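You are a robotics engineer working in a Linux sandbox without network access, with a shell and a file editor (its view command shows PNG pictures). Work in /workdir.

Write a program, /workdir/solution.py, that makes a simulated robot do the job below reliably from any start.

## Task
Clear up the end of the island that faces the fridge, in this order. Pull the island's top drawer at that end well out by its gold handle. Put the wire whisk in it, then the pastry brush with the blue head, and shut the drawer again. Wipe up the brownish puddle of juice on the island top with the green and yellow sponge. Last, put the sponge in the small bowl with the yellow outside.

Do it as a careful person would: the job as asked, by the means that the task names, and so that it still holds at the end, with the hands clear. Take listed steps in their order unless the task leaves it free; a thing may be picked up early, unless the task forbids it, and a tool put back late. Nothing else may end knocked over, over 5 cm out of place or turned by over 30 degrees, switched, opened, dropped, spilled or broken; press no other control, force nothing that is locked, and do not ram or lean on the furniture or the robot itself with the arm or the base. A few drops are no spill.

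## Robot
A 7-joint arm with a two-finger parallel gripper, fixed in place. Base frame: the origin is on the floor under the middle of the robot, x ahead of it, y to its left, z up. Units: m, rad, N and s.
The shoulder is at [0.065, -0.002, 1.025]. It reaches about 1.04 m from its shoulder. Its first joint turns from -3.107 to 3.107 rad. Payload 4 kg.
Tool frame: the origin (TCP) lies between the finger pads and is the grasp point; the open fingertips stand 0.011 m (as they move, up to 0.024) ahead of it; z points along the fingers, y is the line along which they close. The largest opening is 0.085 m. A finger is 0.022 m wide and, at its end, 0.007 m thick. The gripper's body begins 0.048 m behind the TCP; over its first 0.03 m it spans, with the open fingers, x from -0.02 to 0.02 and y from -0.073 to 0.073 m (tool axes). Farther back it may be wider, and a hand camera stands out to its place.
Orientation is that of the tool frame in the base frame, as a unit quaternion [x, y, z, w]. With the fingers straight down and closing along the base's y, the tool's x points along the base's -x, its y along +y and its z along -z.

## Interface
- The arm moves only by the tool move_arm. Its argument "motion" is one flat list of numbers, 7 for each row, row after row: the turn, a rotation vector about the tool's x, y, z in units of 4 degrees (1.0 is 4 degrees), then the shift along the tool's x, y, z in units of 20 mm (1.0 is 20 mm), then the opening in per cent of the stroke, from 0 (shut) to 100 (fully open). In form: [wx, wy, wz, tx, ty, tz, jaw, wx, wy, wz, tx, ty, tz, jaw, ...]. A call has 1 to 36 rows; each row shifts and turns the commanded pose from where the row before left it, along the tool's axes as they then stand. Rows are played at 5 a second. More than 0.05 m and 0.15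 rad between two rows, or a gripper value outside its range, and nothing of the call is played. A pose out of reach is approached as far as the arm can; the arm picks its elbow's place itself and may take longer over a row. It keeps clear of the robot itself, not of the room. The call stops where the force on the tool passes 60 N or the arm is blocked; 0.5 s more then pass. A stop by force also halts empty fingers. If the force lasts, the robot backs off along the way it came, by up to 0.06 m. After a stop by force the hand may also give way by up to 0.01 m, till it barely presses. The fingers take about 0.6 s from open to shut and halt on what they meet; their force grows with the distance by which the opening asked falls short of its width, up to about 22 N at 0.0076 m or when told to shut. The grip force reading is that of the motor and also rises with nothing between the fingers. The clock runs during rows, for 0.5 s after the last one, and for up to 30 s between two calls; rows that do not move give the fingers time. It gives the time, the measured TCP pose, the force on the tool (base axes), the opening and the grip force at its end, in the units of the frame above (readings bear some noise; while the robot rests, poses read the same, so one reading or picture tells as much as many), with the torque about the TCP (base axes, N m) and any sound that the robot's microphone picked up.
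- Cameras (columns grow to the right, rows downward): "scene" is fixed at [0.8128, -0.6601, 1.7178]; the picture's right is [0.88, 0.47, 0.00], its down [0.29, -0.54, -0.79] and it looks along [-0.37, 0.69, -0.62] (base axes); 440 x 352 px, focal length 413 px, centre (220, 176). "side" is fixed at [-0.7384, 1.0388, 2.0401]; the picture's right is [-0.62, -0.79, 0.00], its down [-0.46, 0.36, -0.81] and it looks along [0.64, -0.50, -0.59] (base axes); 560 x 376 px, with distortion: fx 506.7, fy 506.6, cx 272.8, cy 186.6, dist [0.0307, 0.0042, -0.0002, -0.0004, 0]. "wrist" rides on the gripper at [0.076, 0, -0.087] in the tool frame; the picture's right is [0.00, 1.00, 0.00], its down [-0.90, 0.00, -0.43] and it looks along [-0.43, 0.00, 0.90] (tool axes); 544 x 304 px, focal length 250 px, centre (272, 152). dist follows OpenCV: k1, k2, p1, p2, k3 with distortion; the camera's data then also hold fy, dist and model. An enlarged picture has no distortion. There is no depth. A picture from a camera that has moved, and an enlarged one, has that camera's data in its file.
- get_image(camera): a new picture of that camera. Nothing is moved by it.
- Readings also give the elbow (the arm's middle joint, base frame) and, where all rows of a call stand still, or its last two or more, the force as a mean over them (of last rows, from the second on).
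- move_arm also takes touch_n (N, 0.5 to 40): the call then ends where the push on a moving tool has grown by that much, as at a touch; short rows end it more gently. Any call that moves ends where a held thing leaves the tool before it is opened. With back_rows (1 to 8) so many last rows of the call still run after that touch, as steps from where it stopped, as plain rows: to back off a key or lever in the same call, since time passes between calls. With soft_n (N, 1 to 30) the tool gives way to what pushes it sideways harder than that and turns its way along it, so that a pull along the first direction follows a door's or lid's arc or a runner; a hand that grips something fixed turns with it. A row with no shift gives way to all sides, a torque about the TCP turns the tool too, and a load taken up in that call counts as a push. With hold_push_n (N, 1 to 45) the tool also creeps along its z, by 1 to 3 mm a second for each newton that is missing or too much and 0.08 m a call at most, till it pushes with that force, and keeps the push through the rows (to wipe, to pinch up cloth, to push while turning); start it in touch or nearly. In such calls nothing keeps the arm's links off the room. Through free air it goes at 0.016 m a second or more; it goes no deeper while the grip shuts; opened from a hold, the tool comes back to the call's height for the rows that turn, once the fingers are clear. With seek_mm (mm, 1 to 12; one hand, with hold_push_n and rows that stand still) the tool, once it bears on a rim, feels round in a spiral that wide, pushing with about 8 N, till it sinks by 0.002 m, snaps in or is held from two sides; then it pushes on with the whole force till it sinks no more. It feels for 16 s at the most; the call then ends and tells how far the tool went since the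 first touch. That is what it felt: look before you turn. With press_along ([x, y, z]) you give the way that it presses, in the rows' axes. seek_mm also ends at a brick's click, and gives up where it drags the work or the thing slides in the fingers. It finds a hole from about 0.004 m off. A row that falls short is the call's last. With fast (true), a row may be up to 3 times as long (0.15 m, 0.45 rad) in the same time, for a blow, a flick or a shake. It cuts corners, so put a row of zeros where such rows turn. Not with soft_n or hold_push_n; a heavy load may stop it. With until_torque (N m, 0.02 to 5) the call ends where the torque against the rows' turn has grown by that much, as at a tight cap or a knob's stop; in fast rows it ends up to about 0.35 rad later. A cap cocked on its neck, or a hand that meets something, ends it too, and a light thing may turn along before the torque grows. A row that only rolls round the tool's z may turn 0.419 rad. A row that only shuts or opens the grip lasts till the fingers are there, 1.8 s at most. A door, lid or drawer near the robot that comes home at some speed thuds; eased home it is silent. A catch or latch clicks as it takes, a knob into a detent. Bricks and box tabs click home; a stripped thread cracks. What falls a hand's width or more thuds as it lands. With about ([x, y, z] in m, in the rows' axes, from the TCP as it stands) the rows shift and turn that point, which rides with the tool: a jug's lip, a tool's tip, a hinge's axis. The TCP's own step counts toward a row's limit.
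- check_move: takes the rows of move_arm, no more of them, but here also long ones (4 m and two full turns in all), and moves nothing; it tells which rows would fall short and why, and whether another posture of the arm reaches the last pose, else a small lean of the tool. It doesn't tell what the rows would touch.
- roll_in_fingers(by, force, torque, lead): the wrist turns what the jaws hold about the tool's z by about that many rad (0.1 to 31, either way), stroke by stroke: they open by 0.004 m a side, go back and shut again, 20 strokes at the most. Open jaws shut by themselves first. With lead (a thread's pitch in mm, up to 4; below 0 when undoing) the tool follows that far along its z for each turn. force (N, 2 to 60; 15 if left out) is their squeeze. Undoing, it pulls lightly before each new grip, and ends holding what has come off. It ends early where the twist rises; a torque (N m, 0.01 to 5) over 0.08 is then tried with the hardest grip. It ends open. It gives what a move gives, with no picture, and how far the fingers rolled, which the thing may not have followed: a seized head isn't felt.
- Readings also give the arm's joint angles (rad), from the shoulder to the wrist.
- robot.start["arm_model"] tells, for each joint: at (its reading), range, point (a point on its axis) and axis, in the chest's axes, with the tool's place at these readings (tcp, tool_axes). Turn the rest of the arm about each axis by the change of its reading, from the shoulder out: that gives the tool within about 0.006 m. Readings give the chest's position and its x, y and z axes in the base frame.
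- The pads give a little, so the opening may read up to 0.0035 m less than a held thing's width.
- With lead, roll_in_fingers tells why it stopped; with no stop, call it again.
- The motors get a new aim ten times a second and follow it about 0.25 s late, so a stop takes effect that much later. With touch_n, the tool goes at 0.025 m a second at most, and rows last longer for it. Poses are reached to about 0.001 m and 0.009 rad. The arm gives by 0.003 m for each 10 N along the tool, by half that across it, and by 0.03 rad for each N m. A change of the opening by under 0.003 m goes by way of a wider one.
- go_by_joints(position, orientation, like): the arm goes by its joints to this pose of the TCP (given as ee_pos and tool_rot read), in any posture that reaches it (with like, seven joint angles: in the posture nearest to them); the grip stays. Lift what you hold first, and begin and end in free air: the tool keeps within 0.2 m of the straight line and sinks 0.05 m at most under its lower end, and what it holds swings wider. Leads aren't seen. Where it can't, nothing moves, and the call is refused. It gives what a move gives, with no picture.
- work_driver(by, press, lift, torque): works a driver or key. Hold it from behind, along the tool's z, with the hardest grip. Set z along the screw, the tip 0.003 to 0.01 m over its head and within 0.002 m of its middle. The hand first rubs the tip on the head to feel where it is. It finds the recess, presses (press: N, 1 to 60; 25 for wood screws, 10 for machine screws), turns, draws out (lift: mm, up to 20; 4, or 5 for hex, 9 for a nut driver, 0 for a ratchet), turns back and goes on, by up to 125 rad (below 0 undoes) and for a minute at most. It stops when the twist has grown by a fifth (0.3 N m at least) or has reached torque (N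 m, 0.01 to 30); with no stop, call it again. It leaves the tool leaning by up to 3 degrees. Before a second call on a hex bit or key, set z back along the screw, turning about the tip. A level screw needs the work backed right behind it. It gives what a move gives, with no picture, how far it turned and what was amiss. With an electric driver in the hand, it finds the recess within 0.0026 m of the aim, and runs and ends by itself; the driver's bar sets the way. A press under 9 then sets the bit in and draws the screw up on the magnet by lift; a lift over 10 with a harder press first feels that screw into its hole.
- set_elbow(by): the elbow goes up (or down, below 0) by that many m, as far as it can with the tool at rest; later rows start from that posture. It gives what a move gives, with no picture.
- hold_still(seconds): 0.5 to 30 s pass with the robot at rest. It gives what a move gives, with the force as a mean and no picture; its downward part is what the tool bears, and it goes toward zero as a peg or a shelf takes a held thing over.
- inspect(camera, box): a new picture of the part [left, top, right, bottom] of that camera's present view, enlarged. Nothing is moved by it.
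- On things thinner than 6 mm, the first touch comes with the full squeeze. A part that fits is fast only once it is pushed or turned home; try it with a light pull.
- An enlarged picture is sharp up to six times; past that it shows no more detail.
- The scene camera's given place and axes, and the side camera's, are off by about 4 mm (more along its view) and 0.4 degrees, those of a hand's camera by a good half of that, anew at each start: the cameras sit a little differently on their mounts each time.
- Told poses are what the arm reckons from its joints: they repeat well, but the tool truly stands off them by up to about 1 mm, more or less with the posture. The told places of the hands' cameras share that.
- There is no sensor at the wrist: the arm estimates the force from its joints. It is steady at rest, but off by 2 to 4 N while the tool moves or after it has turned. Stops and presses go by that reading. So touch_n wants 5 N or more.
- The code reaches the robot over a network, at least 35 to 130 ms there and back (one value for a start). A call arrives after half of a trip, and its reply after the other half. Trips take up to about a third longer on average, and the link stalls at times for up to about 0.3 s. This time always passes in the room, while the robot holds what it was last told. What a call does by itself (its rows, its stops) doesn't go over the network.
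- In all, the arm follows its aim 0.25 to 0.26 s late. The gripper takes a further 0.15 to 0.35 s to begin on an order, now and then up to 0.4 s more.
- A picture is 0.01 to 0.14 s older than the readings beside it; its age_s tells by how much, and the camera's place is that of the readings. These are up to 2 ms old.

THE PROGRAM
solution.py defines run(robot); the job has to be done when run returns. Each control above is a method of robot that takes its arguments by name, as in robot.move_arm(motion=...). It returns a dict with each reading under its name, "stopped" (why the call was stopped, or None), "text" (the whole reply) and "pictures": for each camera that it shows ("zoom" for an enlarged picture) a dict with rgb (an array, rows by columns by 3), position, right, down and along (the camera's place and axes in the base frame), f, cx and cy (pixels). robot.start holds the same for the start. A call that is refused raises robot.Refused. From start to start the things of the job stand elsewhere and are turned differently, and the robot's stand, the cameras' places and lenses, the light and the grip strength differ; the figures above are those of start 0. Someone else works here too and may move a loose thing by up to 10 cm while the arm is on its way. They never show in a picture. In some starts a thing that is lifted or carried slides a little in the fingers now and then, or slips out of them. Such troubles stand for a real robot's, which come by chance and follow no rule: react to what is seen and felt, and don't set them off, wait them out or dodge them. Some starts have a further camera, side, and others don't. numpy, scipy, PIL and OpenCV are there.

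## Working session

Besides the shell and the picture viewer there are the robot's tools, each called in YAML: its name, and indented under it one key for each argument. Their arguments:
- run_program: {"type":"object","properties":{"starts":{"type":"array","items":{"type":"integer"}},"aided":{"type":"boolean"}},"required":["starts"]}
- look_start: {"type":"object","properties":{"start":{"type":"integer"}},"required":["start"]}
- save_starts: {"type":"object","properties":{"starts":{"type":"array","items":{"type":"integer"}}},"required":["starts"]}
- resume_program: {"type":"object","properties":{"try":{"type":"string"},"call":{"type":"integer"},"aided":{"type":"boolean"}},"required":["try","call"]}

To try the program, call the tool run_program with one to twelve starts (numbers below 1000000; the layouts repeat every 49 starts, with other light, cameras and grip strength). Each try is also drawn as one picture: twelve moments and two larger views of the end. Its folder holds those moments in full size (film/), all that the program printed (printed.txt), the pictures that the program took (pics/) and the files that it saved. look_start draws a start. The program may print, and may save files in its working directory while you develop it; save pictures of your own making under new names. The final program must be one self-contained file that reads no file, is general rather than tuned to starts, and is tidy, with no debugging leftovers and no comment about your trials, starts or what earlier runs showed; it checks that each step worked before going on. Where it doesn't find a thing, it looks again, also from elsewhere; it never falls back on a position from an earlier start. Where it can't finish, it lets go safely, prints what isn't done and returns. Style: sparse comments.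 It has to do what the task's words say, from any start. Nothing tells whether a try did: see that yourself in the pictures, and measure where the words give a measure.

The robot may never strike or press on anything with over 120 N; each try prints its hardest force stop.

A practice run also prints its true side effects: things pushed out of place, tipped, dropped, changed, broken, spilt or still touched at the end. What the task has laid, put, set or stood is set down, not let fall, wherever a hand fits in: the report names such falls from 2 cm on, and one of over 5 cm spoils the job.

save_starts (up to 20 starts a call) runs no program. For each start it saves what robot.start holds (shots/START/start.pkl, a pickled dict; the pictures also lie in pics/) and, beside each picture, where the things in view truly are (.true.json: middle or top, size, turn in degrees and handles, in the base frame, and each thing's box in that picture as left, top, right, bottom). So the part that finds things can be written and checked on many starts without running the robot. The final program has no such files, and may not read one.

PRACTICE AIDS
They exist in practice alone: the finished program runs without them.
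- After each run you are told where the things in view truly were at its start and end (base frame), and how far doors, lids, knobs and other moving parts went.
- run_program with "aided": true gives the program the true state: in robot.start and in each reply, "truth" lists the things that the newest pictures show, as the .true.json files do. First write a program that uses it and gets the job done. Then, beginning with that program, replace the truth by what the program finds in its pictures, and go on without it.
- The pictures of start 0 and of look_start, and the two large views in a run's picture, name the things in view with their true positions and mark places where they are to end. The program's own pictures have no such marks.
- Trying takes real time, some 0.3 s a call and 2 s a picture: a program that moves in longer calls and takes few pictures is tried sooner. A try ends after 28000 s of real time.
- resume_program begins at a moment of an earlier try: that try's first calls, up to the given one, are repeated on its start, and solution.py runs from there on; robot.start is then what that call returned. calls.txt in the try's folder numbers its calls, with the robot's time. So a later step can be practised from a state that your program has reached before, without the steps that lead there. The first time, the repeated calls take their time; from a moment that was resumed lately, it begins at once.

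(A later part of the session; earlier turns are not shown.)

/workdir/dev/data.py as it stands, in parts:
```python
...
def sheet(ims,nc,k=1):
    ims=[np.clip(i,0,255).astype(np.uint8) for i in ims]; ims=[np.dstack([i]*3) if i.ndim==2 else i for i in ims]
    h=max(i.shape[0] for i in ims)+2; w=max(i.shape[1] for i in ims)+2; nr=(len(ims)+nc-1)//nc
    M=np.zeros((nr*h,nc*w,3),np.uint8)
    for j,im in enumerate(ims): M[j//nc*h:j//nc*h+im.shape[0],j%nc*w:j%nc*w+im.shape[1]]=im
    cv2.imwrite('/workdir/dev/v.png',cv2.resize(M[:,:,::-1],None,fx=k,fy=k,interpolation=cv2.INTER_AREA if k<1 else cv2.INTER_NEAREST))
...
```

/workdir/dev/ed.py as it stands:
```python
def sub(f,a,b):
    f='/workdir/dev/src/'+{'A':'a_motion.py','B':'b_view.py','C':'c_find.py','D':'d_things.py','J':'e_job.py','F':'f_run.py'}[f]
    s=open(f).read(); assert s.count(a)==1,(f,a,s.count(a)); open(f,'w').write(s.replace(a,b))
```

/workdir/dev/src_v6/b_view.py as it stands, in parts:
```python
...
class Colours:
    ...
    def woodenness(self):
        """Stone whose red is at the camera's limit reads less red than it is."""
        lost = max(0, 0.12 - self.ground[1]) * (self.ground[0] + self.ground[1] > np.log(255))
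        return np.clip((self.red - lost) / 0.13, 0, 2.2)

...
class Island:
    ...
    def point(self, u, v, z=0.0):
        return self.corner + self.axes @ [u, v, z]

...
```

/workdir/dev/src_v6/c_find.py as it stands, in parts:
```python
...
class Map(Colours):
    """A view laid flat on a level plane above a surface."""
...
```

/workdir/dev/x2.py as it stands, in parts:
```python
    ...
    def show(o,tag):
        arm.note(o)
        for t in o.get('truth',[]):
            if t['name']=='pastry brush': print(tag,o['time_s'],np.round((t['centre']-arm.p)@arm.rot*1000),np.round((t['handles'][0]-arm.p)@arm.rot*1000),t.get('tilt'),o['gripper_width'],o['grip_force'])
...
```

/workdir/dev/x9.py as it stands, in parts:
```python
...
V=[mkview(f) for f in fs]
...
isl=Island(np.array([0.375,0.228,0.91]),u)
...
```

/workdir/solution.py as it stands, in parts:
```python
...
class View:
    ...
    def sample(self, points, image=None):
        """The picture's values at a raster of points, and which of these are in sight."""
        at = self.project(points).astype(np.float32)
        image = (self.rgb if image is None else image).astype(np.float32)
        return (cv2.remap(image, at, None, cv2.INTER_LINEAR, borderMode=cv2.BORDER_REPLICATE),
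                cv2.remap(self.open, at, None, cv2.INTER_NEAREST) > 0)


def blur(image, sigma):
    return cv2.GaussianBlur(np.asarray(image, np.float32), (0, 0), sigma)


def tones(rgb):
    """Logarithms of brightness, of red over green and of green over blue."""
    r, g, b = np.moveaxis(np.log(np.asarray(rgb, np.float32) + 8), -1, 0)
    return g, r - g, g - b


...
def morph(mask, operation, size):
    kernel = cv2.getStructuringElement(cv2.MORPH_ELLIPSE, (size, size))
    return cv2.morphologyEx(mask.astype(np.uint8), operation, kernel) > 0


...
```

View /workdir/dev/v.png

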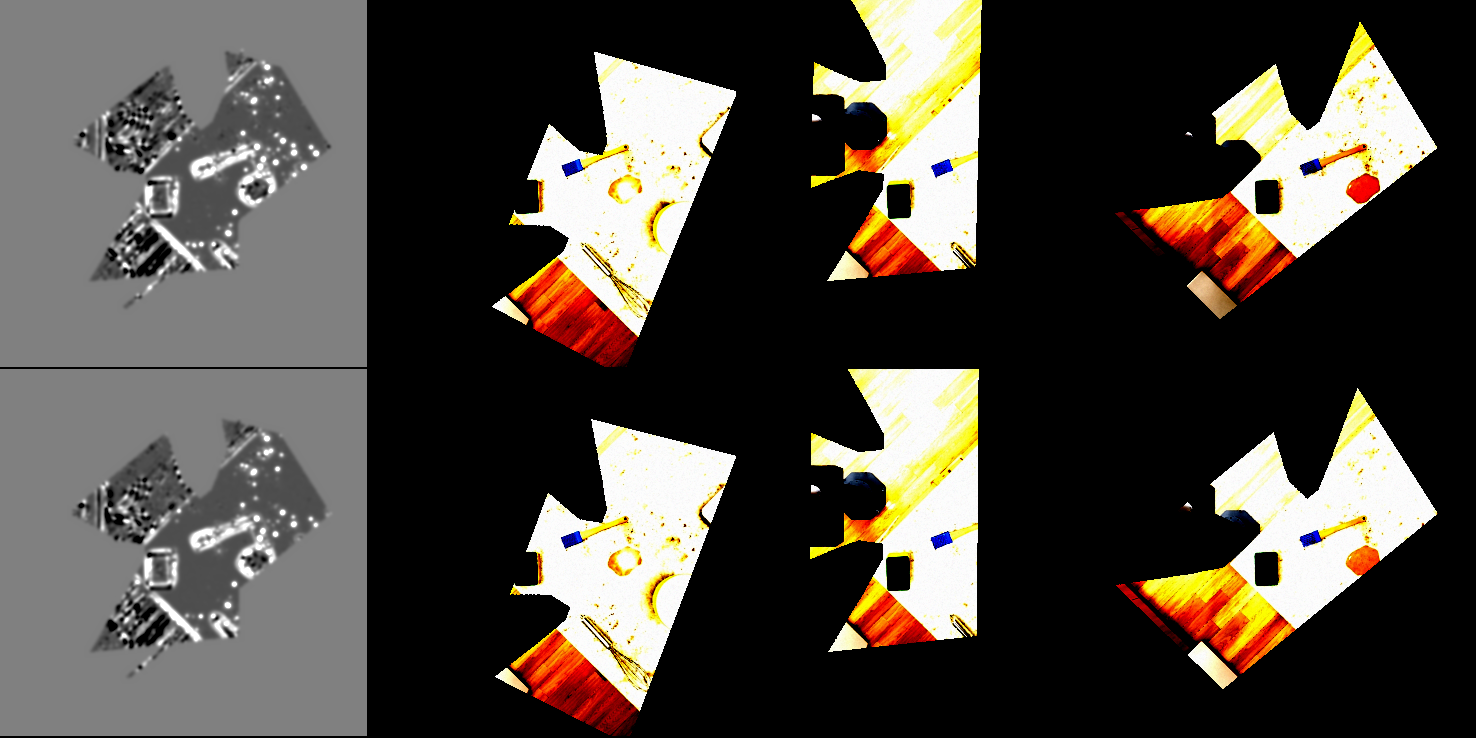

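```bash
cd /workdir; sed -n 860,1054p solution.py
```

```text
    @property
    def middle(self):
        return (self.balls[:, 0].min() + self.balls[:, 0].max()) / 2

    def refind(self, view, surface, sight):
        """A closer fit of the gripped part, or None where it no longer lies as sighted."""
        flat = Map(view, surface, sight.place[2] - surface.top + self.height, 0.001, sight.place, 0.16)
        shade = np.where(flat.on_top, blur(self.shade(flat), 1.2), np.nan)
        xs, half = np.linspace(*self.span, 40), self.width / 2

        def fit(pose):
            inside = flat.strip(shade, pose, xs, np.linspace(0.001 - half, half - 0.001, 7))
            beside = flat.strip(shade, pose, xs, np.outer([-1, 1], [half + 0.002, half + 0.005]).ravel())
            contrast = inside.mean(0) - beside.mean(0)
            return np.nanmean(contrast) if np.isfinite(contrast).sum() > 10 else 0.0

        best, score = climb(fit, [*flat.grid.half, np.arctan2(sight.axis @ surface.v, sight.axis @ surface.u)])
        along = np.array([np.cos(best[2]), np.sin(best[2]), 0])
        abreast = best - along * ((best[:2] - flat.grid.half) @ along[:2])
        found = flat.sighting(abreast, fit(abreast))
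        found.place, found.axis = at_height(found.place, sight.place[2]), unit(at_height(found.axis, sight.axis[2]))
        close = np.linalg.norm(found.place - sight.place) < 0.01 and found.axis @ sight.axis > 0.99
        return found if close and found.score > max(0.33, 0.75 * score) else None

    def resting(self, sight, neighbours):
        """The sighting, raised and tipped where the thing lies across a neighbour."""
        own, props = Balls(self.balls, sight.place, lying(sight.axis)), np.zeros(len(self.balls))
        for other in neighbours:
            apart, touch = own.centres[:, None] - other.centres, own.radii[:, None] + other.radii
            aside = np.linalg.norm(apart[..., :2], axis=-1)
            rise = np.sqrt(np.maximum(touch ** 2 - aside ** 2, 0)) - apart[..., 2]
            props = np.maximum(props, (rise * (aside < other.radii + 0.002)).max(1))
        x = self.balls[:, 0] - self.grips[0]
        slope = min(np.linspace(-0.4, 0.4, 41), key=lambda k: (props - k * x).max())
        return Sighting(sight.place + UP * (props - slope * self.balls[:, 0]).max(), unit(sight.axis + UP * slope))


WHISK = Thing("whisk", find_whisk, Colours.steeliness, (-0.052, 0.052), 0.019, 0.015, (0.025, -0.01), (0.046, 0.032),
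              0.0, 0.0015, 10, np.r_[np.linspace([-0.06, 0, 0.0095, 0.0095], [0.06, 0, 0.018, 0.0095], 9),
                                     np.linspace([0.08, 0, 0.02, 0.012], [0.19, 0, 0.028, 0.028], 6)])
BRUSH = Thing("brush", find_brush, Colours.woodenness, (-0.09, 0.04), 0.019, 0.007, (0.0, 0.025, -0.03), (0.046, 0.032),
              0.0, -0.003, 0, np.r_[np.linspace([-0.095, 0, 0.009, 0.009], [0.04, 0, 0.009, 0.009], 10),
                                    np.linspace([0.055, 0.01, 0.009, 0.009], [0.095, 0.01, 0.009, 0.009], 4),
                                    np.linspace([0.055, -0.01, 0.009, 0.009], [0.095, -0.01, 0.009, 0.009], 4)])
SPONGE = Thing("sponge", find_sponge, Colours.sponginess, (-0.04, 0.04), 0.06, 0.032, (0.0,), (0.085, 0.072),
               0.032, 0.006, 28, np.array([(x, y, 0.016, 0.016) for x in np.linspace(-0.031, 0.031, 5)
                                           for y in (-0.015, 0.015)]))
BOWL_BALLS = np.array([(r * np.cos(a), r * np.sin(a), z, 0.005) for a in np.radians(np.arange(0, 360, 10))
                       for r, z in ((0.072, 0.064), (0.066, 0.046), (0.054, 0.028))])


@dataclass
class Hold:
    """A way to hold a thing: the tool's pose in the thing's axes."""
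    thing: Thing
    tcp: np.ndarray
    rot: np.ndarray
    pitch: float
    roll: float
    opening: float
    cost: float = 0.0

    def pose(self, place, axes):
        return place + axes @ self.tcp, axes @ self.rot

    def approach(self, sight, distance):
        """The pose so far short of the grip."""
        p, rot = self.pose(sight.place, lying(sight.axis))
        return p + turn(sight.axis, self.roll) @ UP * distance, rot

    def load(self):
        """The thing's balls in the tool frame."""
        return np.c_[(self.thing.balls[:, :3] - self.tcp) @ self.rot, self.thing.balls[:, 3]]

    def with_hand(self):
        return np.r_[self.load(), hand_balls(self.thing.squeezed or self.thing.width + 0.01)]


def holds(thing, sight, neighbours, by_end):
    """For each lean of the tool, the hold that best keeps clear of the neighbours."""
    for flip, pitch, roll in itertools.product((1, -1), (-28, -14, 0, 14, 28, 42), (0, 14, -14, 28, -28, 40, -40)):
        rot = turn([1, 0, 0], roll) @ frame(-UP, np.array([flip, 0, 0])) @ turn([0, 1, 0], pitch)
        grips, best_pitch = ([thing.balls[0, 0] + 0.03], 10 + 30 * flip) if by_end else (thing.grips, thing.pitch)
        clear = []
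        for (i, grip), (j, opening) in itertools.product(enumerate(grips), enumerate(thing.openings)):
            point = np.array([grip, 0, min(thing.height, 0.02)])
            depth = max(Balls(hand_balls(w), point, rot).reach(-UP) for w in (opening, thing.squeezed or thing.width))
            hold = Hold(thing, point + rot[:, 2] * (depth + thing.sole) / rot[2, 2], rot, pitch, roll, opening)
            room = Balls(hand_balls(opening), *hold.approach(sight, 0)).room(neighbours)
            hold.cost = (abs(pitch - best_pitch) / 50 + 0.3 * (pitch < 0) + abs(roll) * (2 - j) / 40
                         + 2 * (abs(roll) > 30) + 0.2 * (i + j) + 100 * max(0, 0.008 - room))
            clear += [hold] * bool(room > -0.008)
        if clear:
            yield min(clear, key=lambda hold: hold.cost)


class Drawer:
    """Its parts are measured from the middle of the handle, in the island's axes."""

    FACE, INSIDE, FLOOR = 0.027, 0.048, -0.053

    def __init__(self, island, handle):
        self.island, self.home, self.out = island, handle, 0.0
        self.contents = []

    def handle(self, out=None):
        return self.home - self.island.v * (self.out if out is None else out)

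    def box(self, low, high):
        return Box(low, high, self.handle(), self.island.axes)

    def bulk(self):
        return self.box([-0.395, self.FACE, -0.085], [0.395, self.out + self.INSIDE, 0.07])

    def walls(self):
        return [self.box([-0.395, self.FACE, -0.085], [0.395, self.INSIDE, 0.07]),
                self.box([-0.38, self.INSIDE, -0.06], [0.38, 0.06, 0.04]),
                self.box([-0.38, self.INSIDE, -0.06], [-0.348, 0.6, 0.04]),
                self.box([0.348, self.INSIDE, -0.06], [0.38, 0.6, 0.04]),
                self.island.box([0, 0, -0.03], [3, 1, 0])]

    def gap(self):
        """Width of the slot between the front and the top's edge."""
        return -self.island.local(self.handle())[1] - self.INSIDE

    def narrow(self):
        """Tells whether the hand fits the slot only edgewise."""
        return self.gap() < 0.135

    def floor(self):
        return Island(self.handle() + self.island.axes @ [-0.348, 0.06, self.FLOOR], self.island.u, (0.696, 0.45))

    def free_run(self):
        """How far it can come out before its front meets the robot's pedestal."""
        edge = np.linspace([-0.395, self.FACE, -0.08], [0.395, self.FACE, -0.08], 400) @ self.island.axes.T
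        return next((out for out in np.arange(0, 0.46, 0.002) if PLATE.distance(self.handle(out) + edge).min() < 0.001),
                    0.46)

    def inside(self, view):
        """The view, cut down to what shows through the slot."""
        front = [self.handle() + self.island.axes @ [u, self.INSIDE + 0.004, 0.07] for u in (-0.36, 0.36)]
        for z in (0, -0.03):
            edge = [self.island.point(self.island.local(p)[0], -0.004, z) for p in front]
            view.open = view.open & view.outline(np.array(front + edge))
        return view

    def note_contents(self, view):
        floor = self.floor()
        flat = Map(view, floor, 0.01, 0.003)
        odd = ((np.abs(flat.red) > 0.15) | (np.abs(flat.yellow) > 0.2)) & flat.seen
        for blob in blobs(morph(odd & floor.holds(flat.grid.points, 0.015), cv2.MORPH_OPEN, 5), 60):
            at = floor.local(flat.grid.points[blob])
            self.contents.append(floor.box(at.min(0) - [0, 0.05, 0.01], at.max(0) + [0, 0.05, 0.03]))

    def sink_in(self, hold, side):
        """Descents, with costs, that lay the utensil along the slot. A leaning hand lays it farther back."""
        island, thing, floor, gap, balls = self.island, hold.thing, self.floor(), self.gap(), hold.with_hand()
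        lanes = [gap / 2] if gap < 0.2 else [0.085, gap - 0.09]
        for lean, u, lane in itertools.product((0, 14), np.arange(0.045, 0.32, 0.035), lanes):
            axes = turn(island.u, lean) @ lying(side * island.u) @ turn([1, 0, 0], -hold.roll)
            p, rot = hold.pose(floor.point(u + np.ptp(thing.balls[:, 0]) / 2 - side * thing.middle, 0), axes)
            knuckles = island.local(p - 0.068 * rot[:, 2])
            gate = p + island.axes @ [0, -lane - knuckles[1], -0.038 - knuckles[2]]
            hand = Balls(balls, gate, rot)
            rise, sink = island.top + 0.03 + hand.reach(-UP), -floor.top - hand.reach(-UP)
            down = gate + sink * (0.4 * island.v * (gap < 0.2) - UP)
            room = min(hand.room(self.walls(), rise * UP), hand.room(self.walls(), down - gate))
            if room > 0.001:
                cost = lane + (0.4 * (lean > 0) if thing is BRUSH else 0.4 * (lean == 0 and gap < 0.2) + u)
                yield cost + 30 * max(0, 0.02 - room), [(gate + rise * UP, rot), (gate, rot), (down, rot)]

    def swing_in(self, hold, side):
        """Descents, with costs, in which the head dips into the slot and swings under the top."""
        floor, walls, balls, middle = self.floor(), self.walls(), hold.with_hand(), self.gap() / 2 - 0.012

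        def tool(swing, dip, roll=0):
            heading = turn(UP, side * swing) @ floor.u * side
            return lying(heading) @ turn([0, 1, 0], dip) @ turn([1, 0, 0], side * roll - hold.roll) @ hold.rot

        def descent(u, back, swing, dip, roll):
            rest = Balls(balls, np.zeros(3), tool(swing, dip - 2, roll)).reach(-UP)
            way = [(floor.point(u, middle, 0.225), tool(0, 0)), (floor.point(u, middle - 0.005, 0.15), tool(5, 20)),
                   (floor.point(u, (middle + back) / 2, 0.128), tool(swing, 20, roll)),
                   (floor.point(u, back, rest), tool(swing, dip, roll))]
            room = room_along(balls, way, walls)
            return 200 * max(0, 0.007 - room) + 30 * rest, room, way

        first = np.array([middle + 0.01, 75, 18, 0])
        fit = optimize.minimize(lambda x: descent(0.35, *x)[0], first, method="Nelder-Mead", options={
            "initial_simplex": first + np.eye(5, 4) * [0.015, -15, 6, 15], "maxfev": 60}).x
        for u in np.arange(0.1, 0.38, 0.045):
            cost, room, way = descent(u, *fit)
            if room > 0.002 and way[-1][0][2] < floor.top + 0.09:
                yield cost, way
```

```bash
cd /workdir; sed -n 1200,1648p solution.py
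```

```text
    def find_handle(self, out=0.0):
        island, eyes, marks = self.island, [], []

        def look(u, dip):
            target = island.point(island.local(marks[-1])[0] if marks else u, -out - 0.01, -0.11)
            along = turn(island.u, -dip) @ island.v
            poses = [camera_pose(target, along, 0.3, turn(along, roll) @ UP) for roll in range(-90, 91, 30)]
            return self.look_from(poses, [0] * len(poses))

        for view in self.tour(look, ((0.42, 50), (0.42, 25), (0.42, 42), (0.28, 18), (0.56, 46), (0.42, 22))):
            mark = find_bar(view, island, out)
            if mark is None:
                continue
            for eye, other in zip(eyes, marks):
                handle, miss = cross_rays([eye, view.position], [other, mark])
                if miss < 0.006 and abs(island.local(handle)[1] + out) < 0.06 < np.linalg.norm(eye - view.position):
                    return handle
            eyes.append(view.position)
            marks.append(mark)
        raise Trouble("the drawer's handle was not found")

    def slide_drawer(self, goals, stop):
        """Take the handle to the first of these travels that the arm can do, creeping up to a stop expected there."""
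        arm, drawer, v = self.arm, self.drawer, self.island.v
        arm.opening, plans = 0.034, []
        for side, dip, yaw in itertools.product((1, -1), (12, 24, 34), (-40, -20, 0, 20, 40)):
            rot = frame(turn(self.island.u, -dip) @ v, side * self.island.u) @ turn([0, 1, 0], yaw)
            depth = max(Balls(hand_balls(w), np.zeros(3), rot).reach(v) for w in (arm.opening, 0.012))
            grip = drawer.handle() - v * max(0, depth + 0.004 - drawer.FACE)
            for goal in goals:
                way = [(grip - rot[:, 2] * 0.08, rot), (grip, rot)]
                way += between(way[-1], (grip + v * (drawer.out - goal), rot), 3)
                plans.append((way + [(way[-1][0] - rot[:, 2] * 0.04, rot)], goal,
                              abs(dip - 20) / 30 + abs(yaw) / 60 + 15 * abs(goal - goals[0])))
        ways, goals, costs = zip(*plans)
        index = arm.begin(ways, costs, self.surroundings()[:3] if goals[0] < drawer.out else self.surroundings(), 6,
                          self.surroundings())
        (grip, rot), goal, start = ways[index][1], goals[index], drawer.out
        arm.move(grip - rot[:, 2] * 0.035, rot)
        if arm.move(grip, rot, step=0.005, touch_n=8):
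            arm.grip(0)
        held = 0.006 < arm.width < 0.02
        if held:
            grip, way = arm.p, np.sign(goal - start)
            creep = abs(goal - stop) < 0.015
            legs = [(stop - way * 0.015, 0.005, 18), (stop + way * 0.012, 0.0015, 7)] if creep else [(goal, 0.005, 18)]
            for out, step, force in legs:
                if way * (out - start) > 0 and not arm.move(grip + v * (start - out), rot, step=step, touch_n=force):
                    break
            if arm.stopped and way > 0:
                arm.move(arm.p + v * 0.0015, rot)
            drawer.out, held = start + (grip - arm.p) @ v, arm.width > 0.006
        arm.grip(0.034)
        arm.move(arm.p - rot[:, 2] * 0.05, rot)
        return held

    def work_drawer(self, goals, stop):
        for _ in range(3):
            if self.slide_drawer(goals, stop):
                if min(goals) - 0.02 < self.drawer.out < max(goals) + (0.02 if stop else 0.005):
                    return
            else:
                self.drawer.out = max(0, (self.drawer.home - self.find_handle(self.drawer.out)) @ self.island.v)
        raise Trouble(f"the drawer stays {self.drawer.out:.2f} m out")

    def look_into_drawer(self, u, back, slant=4):
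        drawer, island = self.drawer, self.island
        target, poses, costs = drawer.floor().point(u, back * drawer.gap()), [], []
        for lean, yaw in itertools.product((slant - 12, slant, slant + 10), range(0, 360, 30)):
            poses.append(camera_pose(target, turn(island.u, lean) @ -UP, 0.45, turn(UP, yaw) @ island.v))
            costs.append(abs(lean - slant) / 20 + abs(np.sin(np.radians(yaw))))
        return drawer.inside(self.look_from(poses, costs))

    def open_drawer(self):
        self.drawer = Drawer(self.island, self.find_handle())
        stop = self.drawer.free_run()
        self.work_drawer([min(stop, 0.4)] + [out for out in (0.35, 0.3, 0.25) if out < stop - 0.02], stop)
        if self.drawer.gap() < 0.085:
            raise Trouble(f"it meets the robot's pedestal after {self.drawer.out:.2f} m, too little for the hand")
        for view in self.tour(self.look_into_drawer, [(0.36, 0.5)]):
            self.drawer.note_contents(view)

    def shut_drawer(self):
        self.work_drawer([0.0], 0.0)

    # ------------------------------------------------------------ picking and carrying

    def take(self, thing, onward, by_end=False):
        """Pick the thing up in the hold that suits one of the ways that onward(sight, hold) offers; gives that way."""
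        arm, last = self.arm, None
        for _ in range(5):
            sight = self.locate(thing)
            if sight is None:
                raise Missing(f"the {thing.name} was not found")
            seen_twice, last = last and np.linalg.norm(sight.place - last.place) < 0.004, sight
            sight = thing.resting(sight, self.neighbours(thing))
            options = list(holds(thing, sight, self.neighbours(thing), by_end))
            starts = [[hold.approach(sight, 0.08), hold.approach(sight, 0)] for hold in options]
            ranked = arm.rank(starts, [hold.cost for hold in options], self.surroundings(), 6)
            offers = ([(options[k], starts[k] + way, options[k].cost + cost) for way, cost in onward(sight, options[k])]
                      for _, k, _ in ranked)
            plans = sum(itertools.islice(filter(None, offers), 12), [])
            arm.opening = thing.openings[0]
            hold, way, _ = plans[arm.begin([p[1] for p in plans], [p[2] for p in plans], self.surroundings(), 5)]
            closer = thing.refind(self.picture(), self.island, sight)
            if (closer or seen_twice) and self.grasp(hold, closer or sight, seen_twice):
                return way[2:]
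        raise Trouble(f"the {thing.name} could not be gripped")

    def grasp(self, hold, sight, sure):
        """Lower the hand round the thing, and shut it if that still lies there."""
        arm, thing, (grip, rot) = self.arm, hold.thing, hold.approach(sight, 0)
        arm.opening = hold.opening
        if arm.move(*hold.approach(sight, 0.04)):
            arm.move(grip, rot, step=0.005, touch_n=8)
        if np.linalg.norm(arm.p - grip) < 0.005 and (thing.refind(self.picture(), self.island, sight) or sure):
            arm.grip(thing.squeezed)
            if self.feels(thing):
                self.hold, self.set_down_at = hold, (arm.p, arm.rot)
                return True
            arm.grip(hold.opening)
        arm.move(*hold.approach(sight, 0.08))
        return False

    def feels(self, thing):
        if thing.squeezed:
            return self.arm.squeeze > 2
        return abs(self.arm.width - thing.width) < 0.007

    def note_release(self):
        """The held thing has left the hand: it is to be looked for under it."""
        hold, self.hold = self.hold, None
        axes = self.arm.rot @ hold.rot.T
        place = at_height(self.arm.p - axes @ hold.tcp, self.island.top)
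        self.sighted[hold.thing] = Sighting(place, unit(level(axes[:, 0])))

    def check_hold(self):
        thing = self.hold.thing
        if not self.feels(thing):
            self.note_release()
            raise Trouble(f"the {thing.name} slipped out")

    def carry(self, way, step=0.03, **options):
        arrived = self.arm.follow(way, step, **options)
        self.check_hold()
        if not arrived:
            raise Trouble(f"the arm was stopped while carrying the {self.hold.thing.name}")

    def let_go(self):
        """Set what is held back on the top, and lift the hand clear."""
        arm = self.arm
        if self.hold:
            p, rot = self.set_down_at
            arm.follow(self.skim((at_height(p, max(arm.p[2], p[2] + 0.03)), rot))[0][:-1], step=0.03)
            arm.move(at_height(arm.p, p[2] - 0.004), step=0.005, touch_n=6)
            arm.grip(self.hold.thing.width + 0.012)
            self.note_release()
        if self.island and arm.p[2] < self.island.top + 0.1:
            arm.move(at_height(arm.p, self.island.top + 0.11))

    def persist(self, action):
        """Try again after a slip or a stop."""
        for left in range(7, -1, -1):
            try:
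                return action()
            except Trouble as trouble:
                if not left or isinstance(trouble, Missing):
                    raise
                print(f"Trying again: {trouble}.")
                self.let_go()

    # ------------------------------------------------------------ the utensils

    def ways_into_drawer(self, sight, hold):
        """The flat brush sits deepest in upright fingers, which lean along it only for a narrow slot."""
        island, drawer, lift = self.island, self.drawer, hold.approach(sight, 0.03)
        if hold.thing is BRUSH and (hold.roll or (hold.pitch and not drawer.narrow())):
            return
        balls, others = hold.with_hand(), drawer.contents + self.neighbours(hold.thing)
        for side in (1, -1):
            descents = [(cost + 60 * max(0, 0.012 - room_along(balls, descent, others)), descent)
                        for cost, descent in (drawer.swing_in if drawer.narrow() else drawer.sink_in)(hold, side)]
            for cost, descent in sorted(descents, key=lambda option: option[0])[:8]:
                over, rot = descent[0]
                edge = over + island.v * (0.07 - island.local(over)[1])
                way, rise = self.clear_over(hold, [lift, *between(lift, (edge, rot), 3), descent[0]])
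                yield way + descent[1:], cost + 5 * rise

    def clear_over(self, hold, way):
        """The way, raised just so far that the held thing passes over the others, and by how much."""
        load, neighbours = hold.load(), self.neighbours(hold.thing)
        for rise in (0, 0.016, 0.035, 0.055):
            raised = [(p + UP * rise, rot) for p, rot in way]
            if room_along(load, raised, neighbours) > 0.011:
                break
        return raised, rise

    def seen_in_drawer(self, thing):
        """Of a thing that reaches under the top, only the handle shows, near where it left the hand."""
        floor, last = self.drawer.floor(), self.sighted.get(thing)
        guesses = [Sighting(at_height(last.place, floor.top) + aside * floor.u, last.axis)
                   for aside in (0, 0.015, -0.015, 0.03, -0.03) if last and self.drawer.narrow()]
        stations = (0.25, 0.5), (0.18, 0.75), (0.3, 1.0, 26), (0.45, 0.5), (0.3, 0.25)
        for view in self.tour(self.look_into_drawer, stations):
            handles = filter(None, (thing.refind(view, floor, guess) for guess in guesses))
            sight = thing.find(view, floor) or next(handles, None)
            if sight:
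                self.drawer.contents.append(Balls(thing.balls, sight.place, lying(sight.axis)))
                self.sighted.pop(thing, None)
                return True
        return False

    def rearrange(self, thing):
        """Lay the thing down again, turned and nearer to the corner, so that it can be taken another way."""
        def ways(sight, hold):
            toward = unit(self.island.point(0.15, 0.15) - sight.place)
            for shift, yaw in itertools.product((0.03, 0.12), (-30, 30)):
                goal = Sighting(at_height(sight.place + shift * toward, self.island.top),
                                turn(UP, yaw) @ unit(level(sight.axis)))
                way = [hold.approach(sight, 0.03), hold.approach(goal, 0.03), hold.approach(goal, 0)]
                room = Balls(hold.with_hand(), *way[-1]).room(self.neighbours(thing))
                stretch = np.linalg.norm(goal.place - self.arm.chain.shoulder) - 0.6
                yield way, shift + 100 * max(0, 0.03 - room) + 10 * max(0, stretch)

        lift, _, self.set_down_at = self.take(thing, ways)
        self.carry([lift], step=0.015)
        self.let_go()

    def lay_in_drawer(self, thing):
        arm, last = self.arm, self.sighted.get(thing)
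        if last and self.island.local(last.place)[1] < 0.04 * self.drawer.narrow() and self.seen_in_drawer(thing):
            return
        try:
            way = self.take(thing, self.ways_into_drawer, by_end=self.drawer.narrow())
        except NoWay:
            self.rearrange(thing)
            raise
        across, descent, (down, rot) = way[:5], way[5:], way[-1]
        self.carry([(way[0][0], arm.rot)], step=0.015)
        self.carry(across[1:])
        arm.follow(descent + [(down - 0.02 * UP, rot)], step=0.005, swing=0.06, touch_n=7)
        if self.feels(thing) and arm.p[2] < down[2] + 0.018:
            arm.grip(thing.width + 0.011)
            self.note_release()
        arm.follow([pose for pose in descent[-2::-1] if pose[0][2] > arm.p[2]] + across[-1:], step=0.02)
        if self.hold:
            self.check_hold()
            self.drawer.contents.append(Balls(self.hold.load(), down, rot))
            self.carry(across[-2::-1])
            raise Trouble(f"the {thing.name} does not go into the drawer")
        if not self.seen_in_drawer(thing):
            raise Trouble(f"the {thing.name} is not seen in the drawer")

    def stow(self, thing):
        try:
            self.persist(lambda: self.lay_in_drawer(thing))
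        except Missing:
            if not self.seen_in_drawer(thing):
                raise

    # ------------------------------------------------------------ the sponge

    def facing(self, hold, place, yaw):
        """Axes of the sponge at which the hand leans back toward the robot, but for yaw."""
        out = turn(UP, yaw) @ level(place - self.arm.chain.shoulder)
        return lying(out) @ lying(level(hold.rot[:, 2] + 0.1 * hold.rot[:, 0])).T

    def ways_into_bowl(self, hold, start):
        """The sponge is tipped where the hand must lean more to reach the bowl."""
        rim = [Balls(BOWL_BALLS, self.bowl, np.eye(3))]
        across = np.cross(self.bowl - self.arm.chain.shoulder, UP)
        for yaw, tip, short in itertools.product((0, -35, 35), (0, 12, 24, 36), (0.002, 0.014)):
            axes = turn(across, tip) @ self.facing(hold, self.bowl, yaw)
            x, y, z = axes @ (CORNERS * SPONGE_SIZE / 2).T
            middle = BOWL_RADIUS - (np.sqrt((BOWL_RADIUS - 0.003) ** 2 - x ** 2 - y ** 2) + z).min()
            p, rot = hold.pose(self.bowl + UP * (middle + short) - axes[:, 2] * SPONGE_SIZE[2] / 2, axes)
            room = min(Balls(hand_balls(width), p, rot).room(rim, 0.06 * UP) for width in (SPONGE.squeezed, 0.07))
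            over = p + UP * (self.bowl[2] + BOWL_HEIGHT + 0.018 + Balls(hold.with_hand(), p, rot).reach(-UP))
            high = (at_height(start[0], self.bowl[2] + BOWL_HEIGHT + 0.018 + hold.tcp[2]), start[1])
            if room > 0:
                yield ([high, *between(high, (over, rot), 3), (p, rot)],
                       abs(yaw) / 200 + tip / 40 + 30 * short + 60 * max(0, 0.008 - room))

    def ways_with_sponge(self, sight, hold):
        lift, centre = hold.approach(sight, 0.03), sight.place if self.puddle is None else self.puddle.mean(0)
        way = [lift, *between(lift, hold.pose(centre, self.facing(hold, centre, 0)), 3)]
        if self.bowl is None:
            return [(way, 0)]
        return [(way + onward, cost) for onward, cost in self.ways_into_bowl(hold, way[-1])]

    def take_sponge(self):
        if not self.hold:
            self.take(SPONGE, self.ways_with_sponge)
            self.carry([(self.arm.p + 0.025 * UP, self.arm.rot)], step=0.015)

    def best_of(self, plans):
        """Of plans (way, cost, ...), the best that the arm can go from where it is."""
        ranked = self.arm.rank([plan[0] for plan in plans], [plan[1] for plan in plans], self.surroundings(), stay=True)
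        if not ranked:
            raise NoWay("the arm finds no way there")
        return plans[ranked[0][1]]

    def skim(self, pose):
        """A low way for the held thing to this pose, and its cost."""
        here = (self.arm.p, self.arm.rot)
        way, rise = self.clear_over(self.hold, [here, *between(here, pose, 3)])
        turning = Rotation.from_matrix(here[1].T @ pose[1]).magnitude()
        return way + [pose], 10 * rise + 0.2 * turning + np.linalg.norm(pose[0] - here[0])

    def scrub(self, juice, depth):
        """Draw the sponge broadside to and fro over the points, in overlapping lanes."""
        hold, centre, plans = self.hold, at_height(juice.mean(0), self.island.top), []
        for yaw, overrun in itertools.product(range(-90, 91, 30), (0.015, 0.0)):
            axes, corners = self.facing(hold, centre, yaw), []
            x, y, _ = ((juice - centre) @ axes).T
            spread = max(np.ptp(x) - 0.05, 0)
            lanes = (x.min() + x.max() + np.linspace(-spread, spread, int(np.ceil(spread / 0.05)) + 1)) / 2
            for k, lane in enumerate(lanes):
                ys = y[np.abs(x - lane) < max(0.04, np.abs(x - lane).min() + 0.001)]
                corners += [(lane, end, -depth) for end in (ys.min() - overrun, ys.max() + overrun)[::(-1) ** k]]
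            strokes = [hold.pose(centre + axes @ corner, axes) for corner in corners]
            room = min(Balls(hold.with_hand(), *a).room(self.neighbours(SPONGE), b[0] - a[0])
                       for a, b in zip(strokes, strokes[1:]))
            way, cost = self.skim((strokes[0][0] + 0.02 * UP, strokes[0][1]))
            cost += 100 * max(0, 0.015 - room) - 30 * overrun
            plans.append((way + strokes[:2] + strokes[-2:], cost, way, strokes))
        _, _, way, strokes = self.best_of(plans)
        self.carry(way)
        self.carry(strokes + [(strokes[-1][0] + 0.025 * UP, strokes[-1][1])], step=0.012)

    def peeks(self, place):
        """Pictures of a place past the held sponge, from one side after another."""
        hold, stands = self.hold, [(-0.05, 0.14, 0.065), (-0.05, -0.14, 0.065), (-0.13, 0.0, 0.09)]
        while stands:
            plans = []
            for stand, yaw, tip in itertools.product(stands, (-45, 0, 45), (0, 15, 30)):
                axes, tilt = self.facing(hold, place, yaw), turn(np.cross(place - self.arm.chain.shoulder, UP), tip)
                aside = lying(level(axes @ hold.rot[:, 0])) @ stand
                way, cost = self.skim(hold.pose(place + tilt @ aside, tilt @ axes))
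                if Balls(hold.with_hand(), *way[-2]).room(self.surroundings()[:1]) > 0.015:
                    plans.append((way[:-1], cost + 10 * stand[2] + tip / 40, stand))
            try:
                way, _, stand = self.best_of(plans)
            except NoWay:
                return
            stands.remove(stand)
            self.carry(way)
            yield self.picture()

    def juice_left(self, before):
        """Points that are still brown, but for the stone's own specks."""
        grid, centre = before.grid, at_height(self.puddle.mean(0), self.island.top)
        from_puddle = spatial.cKDTree(self.puddle).query(grid.points)[0]
        specks = morph(before.juice() & (from_puddle > 0.004), cv2.MORPH_DILATE, 5)
        unseen, left = from_puddle < 0.045, np.zeros(grid.x.shape, bool)
        for view in self.peeks(centre):
            flat = Map(view, self.island, 0.001, grid.step, centre, 0.16)
            left |= flat.juice() & unseen
            unseen &= flat.glare() | ~flat.seen
            if unseen[from_puddle < 0.02].mean() < 0.08:
                break
        if unseen[from_puddle < 0.002].mean() > 0.6:
            return self.puddle
        drops = blobs(morph(left & ~specks, cv2.MORPH_OPEN, 3), 20)
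        return grid.points[np.any(drops, 0)] if drops else None

    def note_puddle(self, view):
        """Keeps the largest outline, since glare hides parts of it. Gives the view if it shows the puddle."""
        puddle = find_puddle(view, self.island)
        if puddle is not None and (self.puddle is None or len(puddle) > len(self.puddle)):
            self.puddle = puddle
        return None if puddle is None else view

    def wipe(self):
        view = self.search(self.note_puddle, None if self.puddle is None else self.puddle.mean(0), 0.3)
        if self.puddle is None:
            raise Missing("the puddle was not found")
        before, juice = Map(view or self.views[-1], self.island, 0.001, 0.0015, self.puddle.mean(0), 0.16), self.puddle

        def one_round():
            self.take_sponge()
            self.scrub(juice, depth)
            return self.juice_left(before)

        for depth in (0.0, 0.001, 0.002, 0.003):
            juice = self.persist(one_round)
            if juice is None:
                return
        raise Trouble("some juice is left")

    def sponge_in_bowl(self):
        view = self.search(lambda view: view if self.follow_bowl(view) else None, self.bowl)
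        if view is None:
            raise Missing("the bowl is not where it was")
        flat = Map(view, self.island, 0.055, 0.002, self.bowl, 0.2)
        off_centre = np.hypot(flat.grid.x, flat.grid.y)
        return any((off_centre[blob] < BOWL_RADIUS).mean() > 0.8
                   for blob in blobs(morph(flat.sponginess() & flat.seen, cv2.MORPH_OPEN, 7), 400))

    def lay_in_bowl(self):
        arm, hand_free = self.arm, not self.hold
        if hand_free and self.sponge_in_bowl():
            return
        self.take_sponge()
        if not any(self.follow_bowl(view) for view in self.peeks(self.bowl + BOWL_HEIGHT * UP)) and not hand_free:
            raise Trouble("the bowl is not seen past the sponge")
        way, _ = self.best_of(list(self.ways_into_bowl(self.hold, (arm.p, arm.rot))))
        (over, rot), (down, _) = way[-2:]
        self.carry(way[:-1])
        arm.move(down, rot, step=0.005, touch_n=6)
        rims = find_rims(self.picture(), self.island, self.bowl, 0.2, least=0.06)
        if arm.p[2] < down[2] + 0.02 and any(np.linalg.norm(rim.place - self.bowl) < 0.02 for rim in rims):
            roomy = Balls(hand_balls(0.08), arm.p, rot).room(self.neighbours(SPONGE)) > 0.004
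            arm.grip(0.08 if roomy else 0.07)
            self.note_release()
            # Leaning fingers that rise straight up can take the sponge along.
            arm.move(arm.p + 0.008 * UP - 0.045 * rot[:, 2], rot, step=0.01)
        arm.move(at_height(arm.p, over[2] + 0.03), rot, step=0.015)
        if self.hold or not self.sponge_in_bowl():
            raise Trouble("the sponge is not seen in the bowl")

    def put_sponge_away(self):
        if self.bowl is None:
            raise Missing("the yellow bowl was not found")
        self.persist(self.lay_in_bowl)


def run(robot):
    job, undone = Job(robot), []

    def step(name, action, *arguments):
        try:
            action(*arguments)
            return True
        except (Trouble, robot.Refused) as trouble:
            undone.append(f"{name} ({trouble})")
            job.let_go()
            return False

    if step("the whole job", job.survey):
        if step("pulling the drawer well out and putting the whisk and the brush in", job.open_drawer):
            for thing in (WHISK, BRUSH):
                step(f"putting the {thing.name} in the drawer", job.stow, thing)
        if job.drawer and job.drawer.out > 0.003:
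            step("shutting the drawer", job.shut_drawer)
        step("wiping up the juice", job.wipe)
        step("putting the sponge in the bowl", job.put_sponge_away)
    print("Not done: " + "; ".join(undone) if undone else "All done.")
```

```bash
cd /workdir/dev; cp -r src src_v7; cp ../solution.py final_v7.py; python3 - <<'E'
from ed import sub
sub('B','''        self.plain = ~morph(self.blue | self.green, cv2.MORPH_DILATE, 5)

    def greyness(self):
        return np.clip((-self.yellow - 0.02) / np.clip(0.55 * self.ground[2], 0.05, 0.2), 0, 1) * self.plain

    def steeliness(self):
        """Steel is grey where it shines and dark where it does not."""
''','''        self.plain = ~morph(self.blue | self.green, cv2.MORPH_DILATE, 5)
        self.washed_out = self.ground[0] - self.ground[2] > tones([WHITE] * 3)[0]

    def greyness(self):
        limit = 0.09 if self.washed_out else -0.02
        return np.clip((limit - self.yellow) / np.clip(0.55 * self.ground[2], 0.05, 0.2), 0, 1) * self.plain

    def steeliness(self):
        """Steel is grey where it shines and dark where it does not. On a washed-out ground only its edges show."""
        if self.washed_out:
            return ndimage.grey_closing(np.clip(-self.light / 0.15, 0, 1) * (self.plain & (self.red < 0.15)), 9)
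''')
sub('B','''        return np.clip((self.red - lost) / 0.13, 0, 2.2)''','''        return np.clip((self.yellow if self.washed_out else self.red - lost) / 0.13, 0, 2.2)''')
sub('B','''class Grid:''','''WHITE = 245


class Grid:''')
sub('B','''    vote = blur((total - 0.25 * pairs) / np.maximum(pairs, 1), 1.5)[::2, ::2]
''','''    white = np.all([(rgb.min(2) > WHITE) | ~seen for rgb, seen in (view.sample(grid.points) for view in views)], 0)
    vote = blur((total + (0.5 * white - 0.25) * pairs) / np.maximum(pairs, 1), 1.5)[::2, ::2]
''')
E
python3 x9.py
```

```text
[0.513 0.18  0.9  ] 0.9150000000000001
(array([0.336, 0.215, 0.915]), array([ 0.693, -0.721,  0.   ]))
Island(corner=array([0.331, 0.205, 0.915]), u=array([ 0.708, -0.707,  0.   ]), size=(3.0, 1.0))
(array([0.341, 0.194, 0.91 ]), array([ 0.706, -0.708,  0.   ]), np.float64(0.18253771467078145)) (array([0.363, 0.24 , 0.91 ]), array([0.707, 0.707, 0.   ]), np.float64(0.486014849798234))
[0. 0. 0. 0. 0. 0.]
[0.515 0.172 0.9  ] 0.9140000000000001
(array([0.333, 0.204, 0.914]), array([ 0.718, -0.696,  0.   ]))
Island(corner=array([0.331, 0.205, 0.914]), u=array([ 0.706, -0.708,  0.   ]), size=(3.0, 1.0))
(array([0.341, 0.194, 0.91 ]), array([ 0.706, -0.708,  0.   ]), np.float64(0.14591479556767428)) (array([0.363, 0.24 , 0.91 ]), array([0.707, 0.707, 0.   ]), np.float64(0.44065208657694105))
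[0. 0. 0. 0. 0. 0.]
0 [(array([0.644, 0.404, 0.91 ]), np.float64(2.31)), None, None] False [array([0.864, 0.307, 0.91 ])]
1 [None, None, (array([0.448, 0.219, 0.91 ]), np.float64(0.97))] False []
2 [None, None, (array([0.447, 0.218, 0.91 ]), np.float64(0.99))] True []
3 [(array([0.705, 0.471, 0.91 ]), np.float64(1.93)), None, None] False [array([0.866, 0.306, 0.91 ])]
4 [None, None, (array([0.448, 0.219, 0.91 ]), np.float64(0.98))] False []
5 [None, None, (array([0.447, 0.218, 0.91 ]), np.float64(0.99))] False []
6 [(array([0.645, 0.406, 0.91 ]), np.float64(2.52)), None, None] True [array([0.866, 0.306, 0.91 ])]
7 [None, None, (array([0.447, 0.219, 0.91 ]), np.float64(0.98))] False []
8 [(array([0.682, 0.094, 0.91 ]), np.float64(2.0)), None, (array([0.447, 0.218, 0.91 ]), np.float64(0.99))] True []
[]
[(array([0.87 , 0.302, 0.91 ]), np.float64(0.6833333333333333))]
```

```bash
cd /workdir/dev; cp src_v7/b_view.py src/b_view.py; python3 - <<'E'
from ed import sub
sub('B','''        self.light, self.red, self.yellow = (tone''','''        self.washed_out = self.ground[0] - self.ground[2] > tones([WHITE] * 3)[0]
        self.ground[2] += STONE_YELLOW * self.washed_out
        self.light, self.red, self.yellow = (tone''')
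sub('B','''        """Steel is grey where it shines and dark where it does not."""
''','''        """Steel is grey where it shines and dark where it does not. On a washed-out ground only its edges show."""
        if self.washed_out:
            return ndimage.grey_closing(np.clip(-(self.light + self.red) / 0.1, 0, 1) * self.plain, 9)
''')
sub('B','''        lost = max(0''','''        if self.washed_out:
            return np.clip(1 + self.yellow / STONE_YELLOW, 0, 2.2)
        lost = max(0''')
sub('B','''class Grid:''','''WHITE = 245
STONE_YELLOW = 0.12


class Grid:''')
sub('B','''    vote = blur((total - 0.25 * pairs) / np.maximum(pairs, 1), 1.5)[::2, ::2]
''','''    white = np.all([(rgb.min(2) > WHITE) | ~seen for rgb, seen in (view.sample(grid.points) for view in views)], 0)
    vote = blur((total + (0.5 * white - 0.25) * pairs) / np.maximum(pairs, 1), 1.5)[::2, ::2]
''')
E
cat >> x9.py <<'E'
ims=[]
for k in (0,3,6,8):
    f=Map(V[k],isl,0.014,0.0015,isl.point(0.2,0.3),0.3); ims+= [f.rgb*f.seen[...,None],255*f.steeliness()*f.seen,110*f.woodenness()*f.seen, 255*f.blue]
sheet(ims,4,0.8)
E
python3 x9.py | tail -11
```

```text
0 [(array([0.644, 0.404, 0.91 ]), np.float64(2.36)), (array([0.644, 0.108, 0.91 ]), np.float64(2.03)), None] False [array([0.864, 0.307, 0.91 ])]
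1 [None, (array([0.642, 0.106, 0.91 ]), np.float64(1.31)), (array([0.448, 0.219, 0.91 ]), np.float64(0.97))] False []
2 [None, (array([0.644, 0.103, 0.91 ]), np.float64(1.82)), (array([0.447, 0.218, 0.91 ]), np.float64(0.99))] True []
3 [(array([0.644, 0.404, 0.91 ]), np.float64(2.34)), (array([0.647, 0.105, 0.91 ]), np.float64(2.02)), None] False [array([0.866, 0.306, 0.91 ])]
4 [None, (array([0.64 , 0.106, 0.91 ]), np.float64(1.24)), (array([0.448, 0.219, 0.91 ]), np.float64(0.98))] False []
5 [None, (array([0.644, 0.103, 0.91 ]), np.float64(2.07)), (array([0.447, 0.218, 0.91 ]), np.float64(0.99))] False []
6 [(array([0.644, 0.406, 0.91 ]), np.float64(2.53)), None, None] True [array([0.866, 0.306, 0.91 ])]
7 [None, (array([0.641, 0.107, 0.91 ]), np.float64(1.18)), (array([0.447, 0.219, 0.91 ]), np.float64(0.98))] False []
8 [None, (array([0.646, 0.106, 0.91 ]), np.float64(2.03)), (array([0.447, 0.218, 0.91 ]), np.float64(0.99))] True []
[]
[(array([0.87 , 0.302, 0.91 ]), np.float64(0.6833333333333333))]
```

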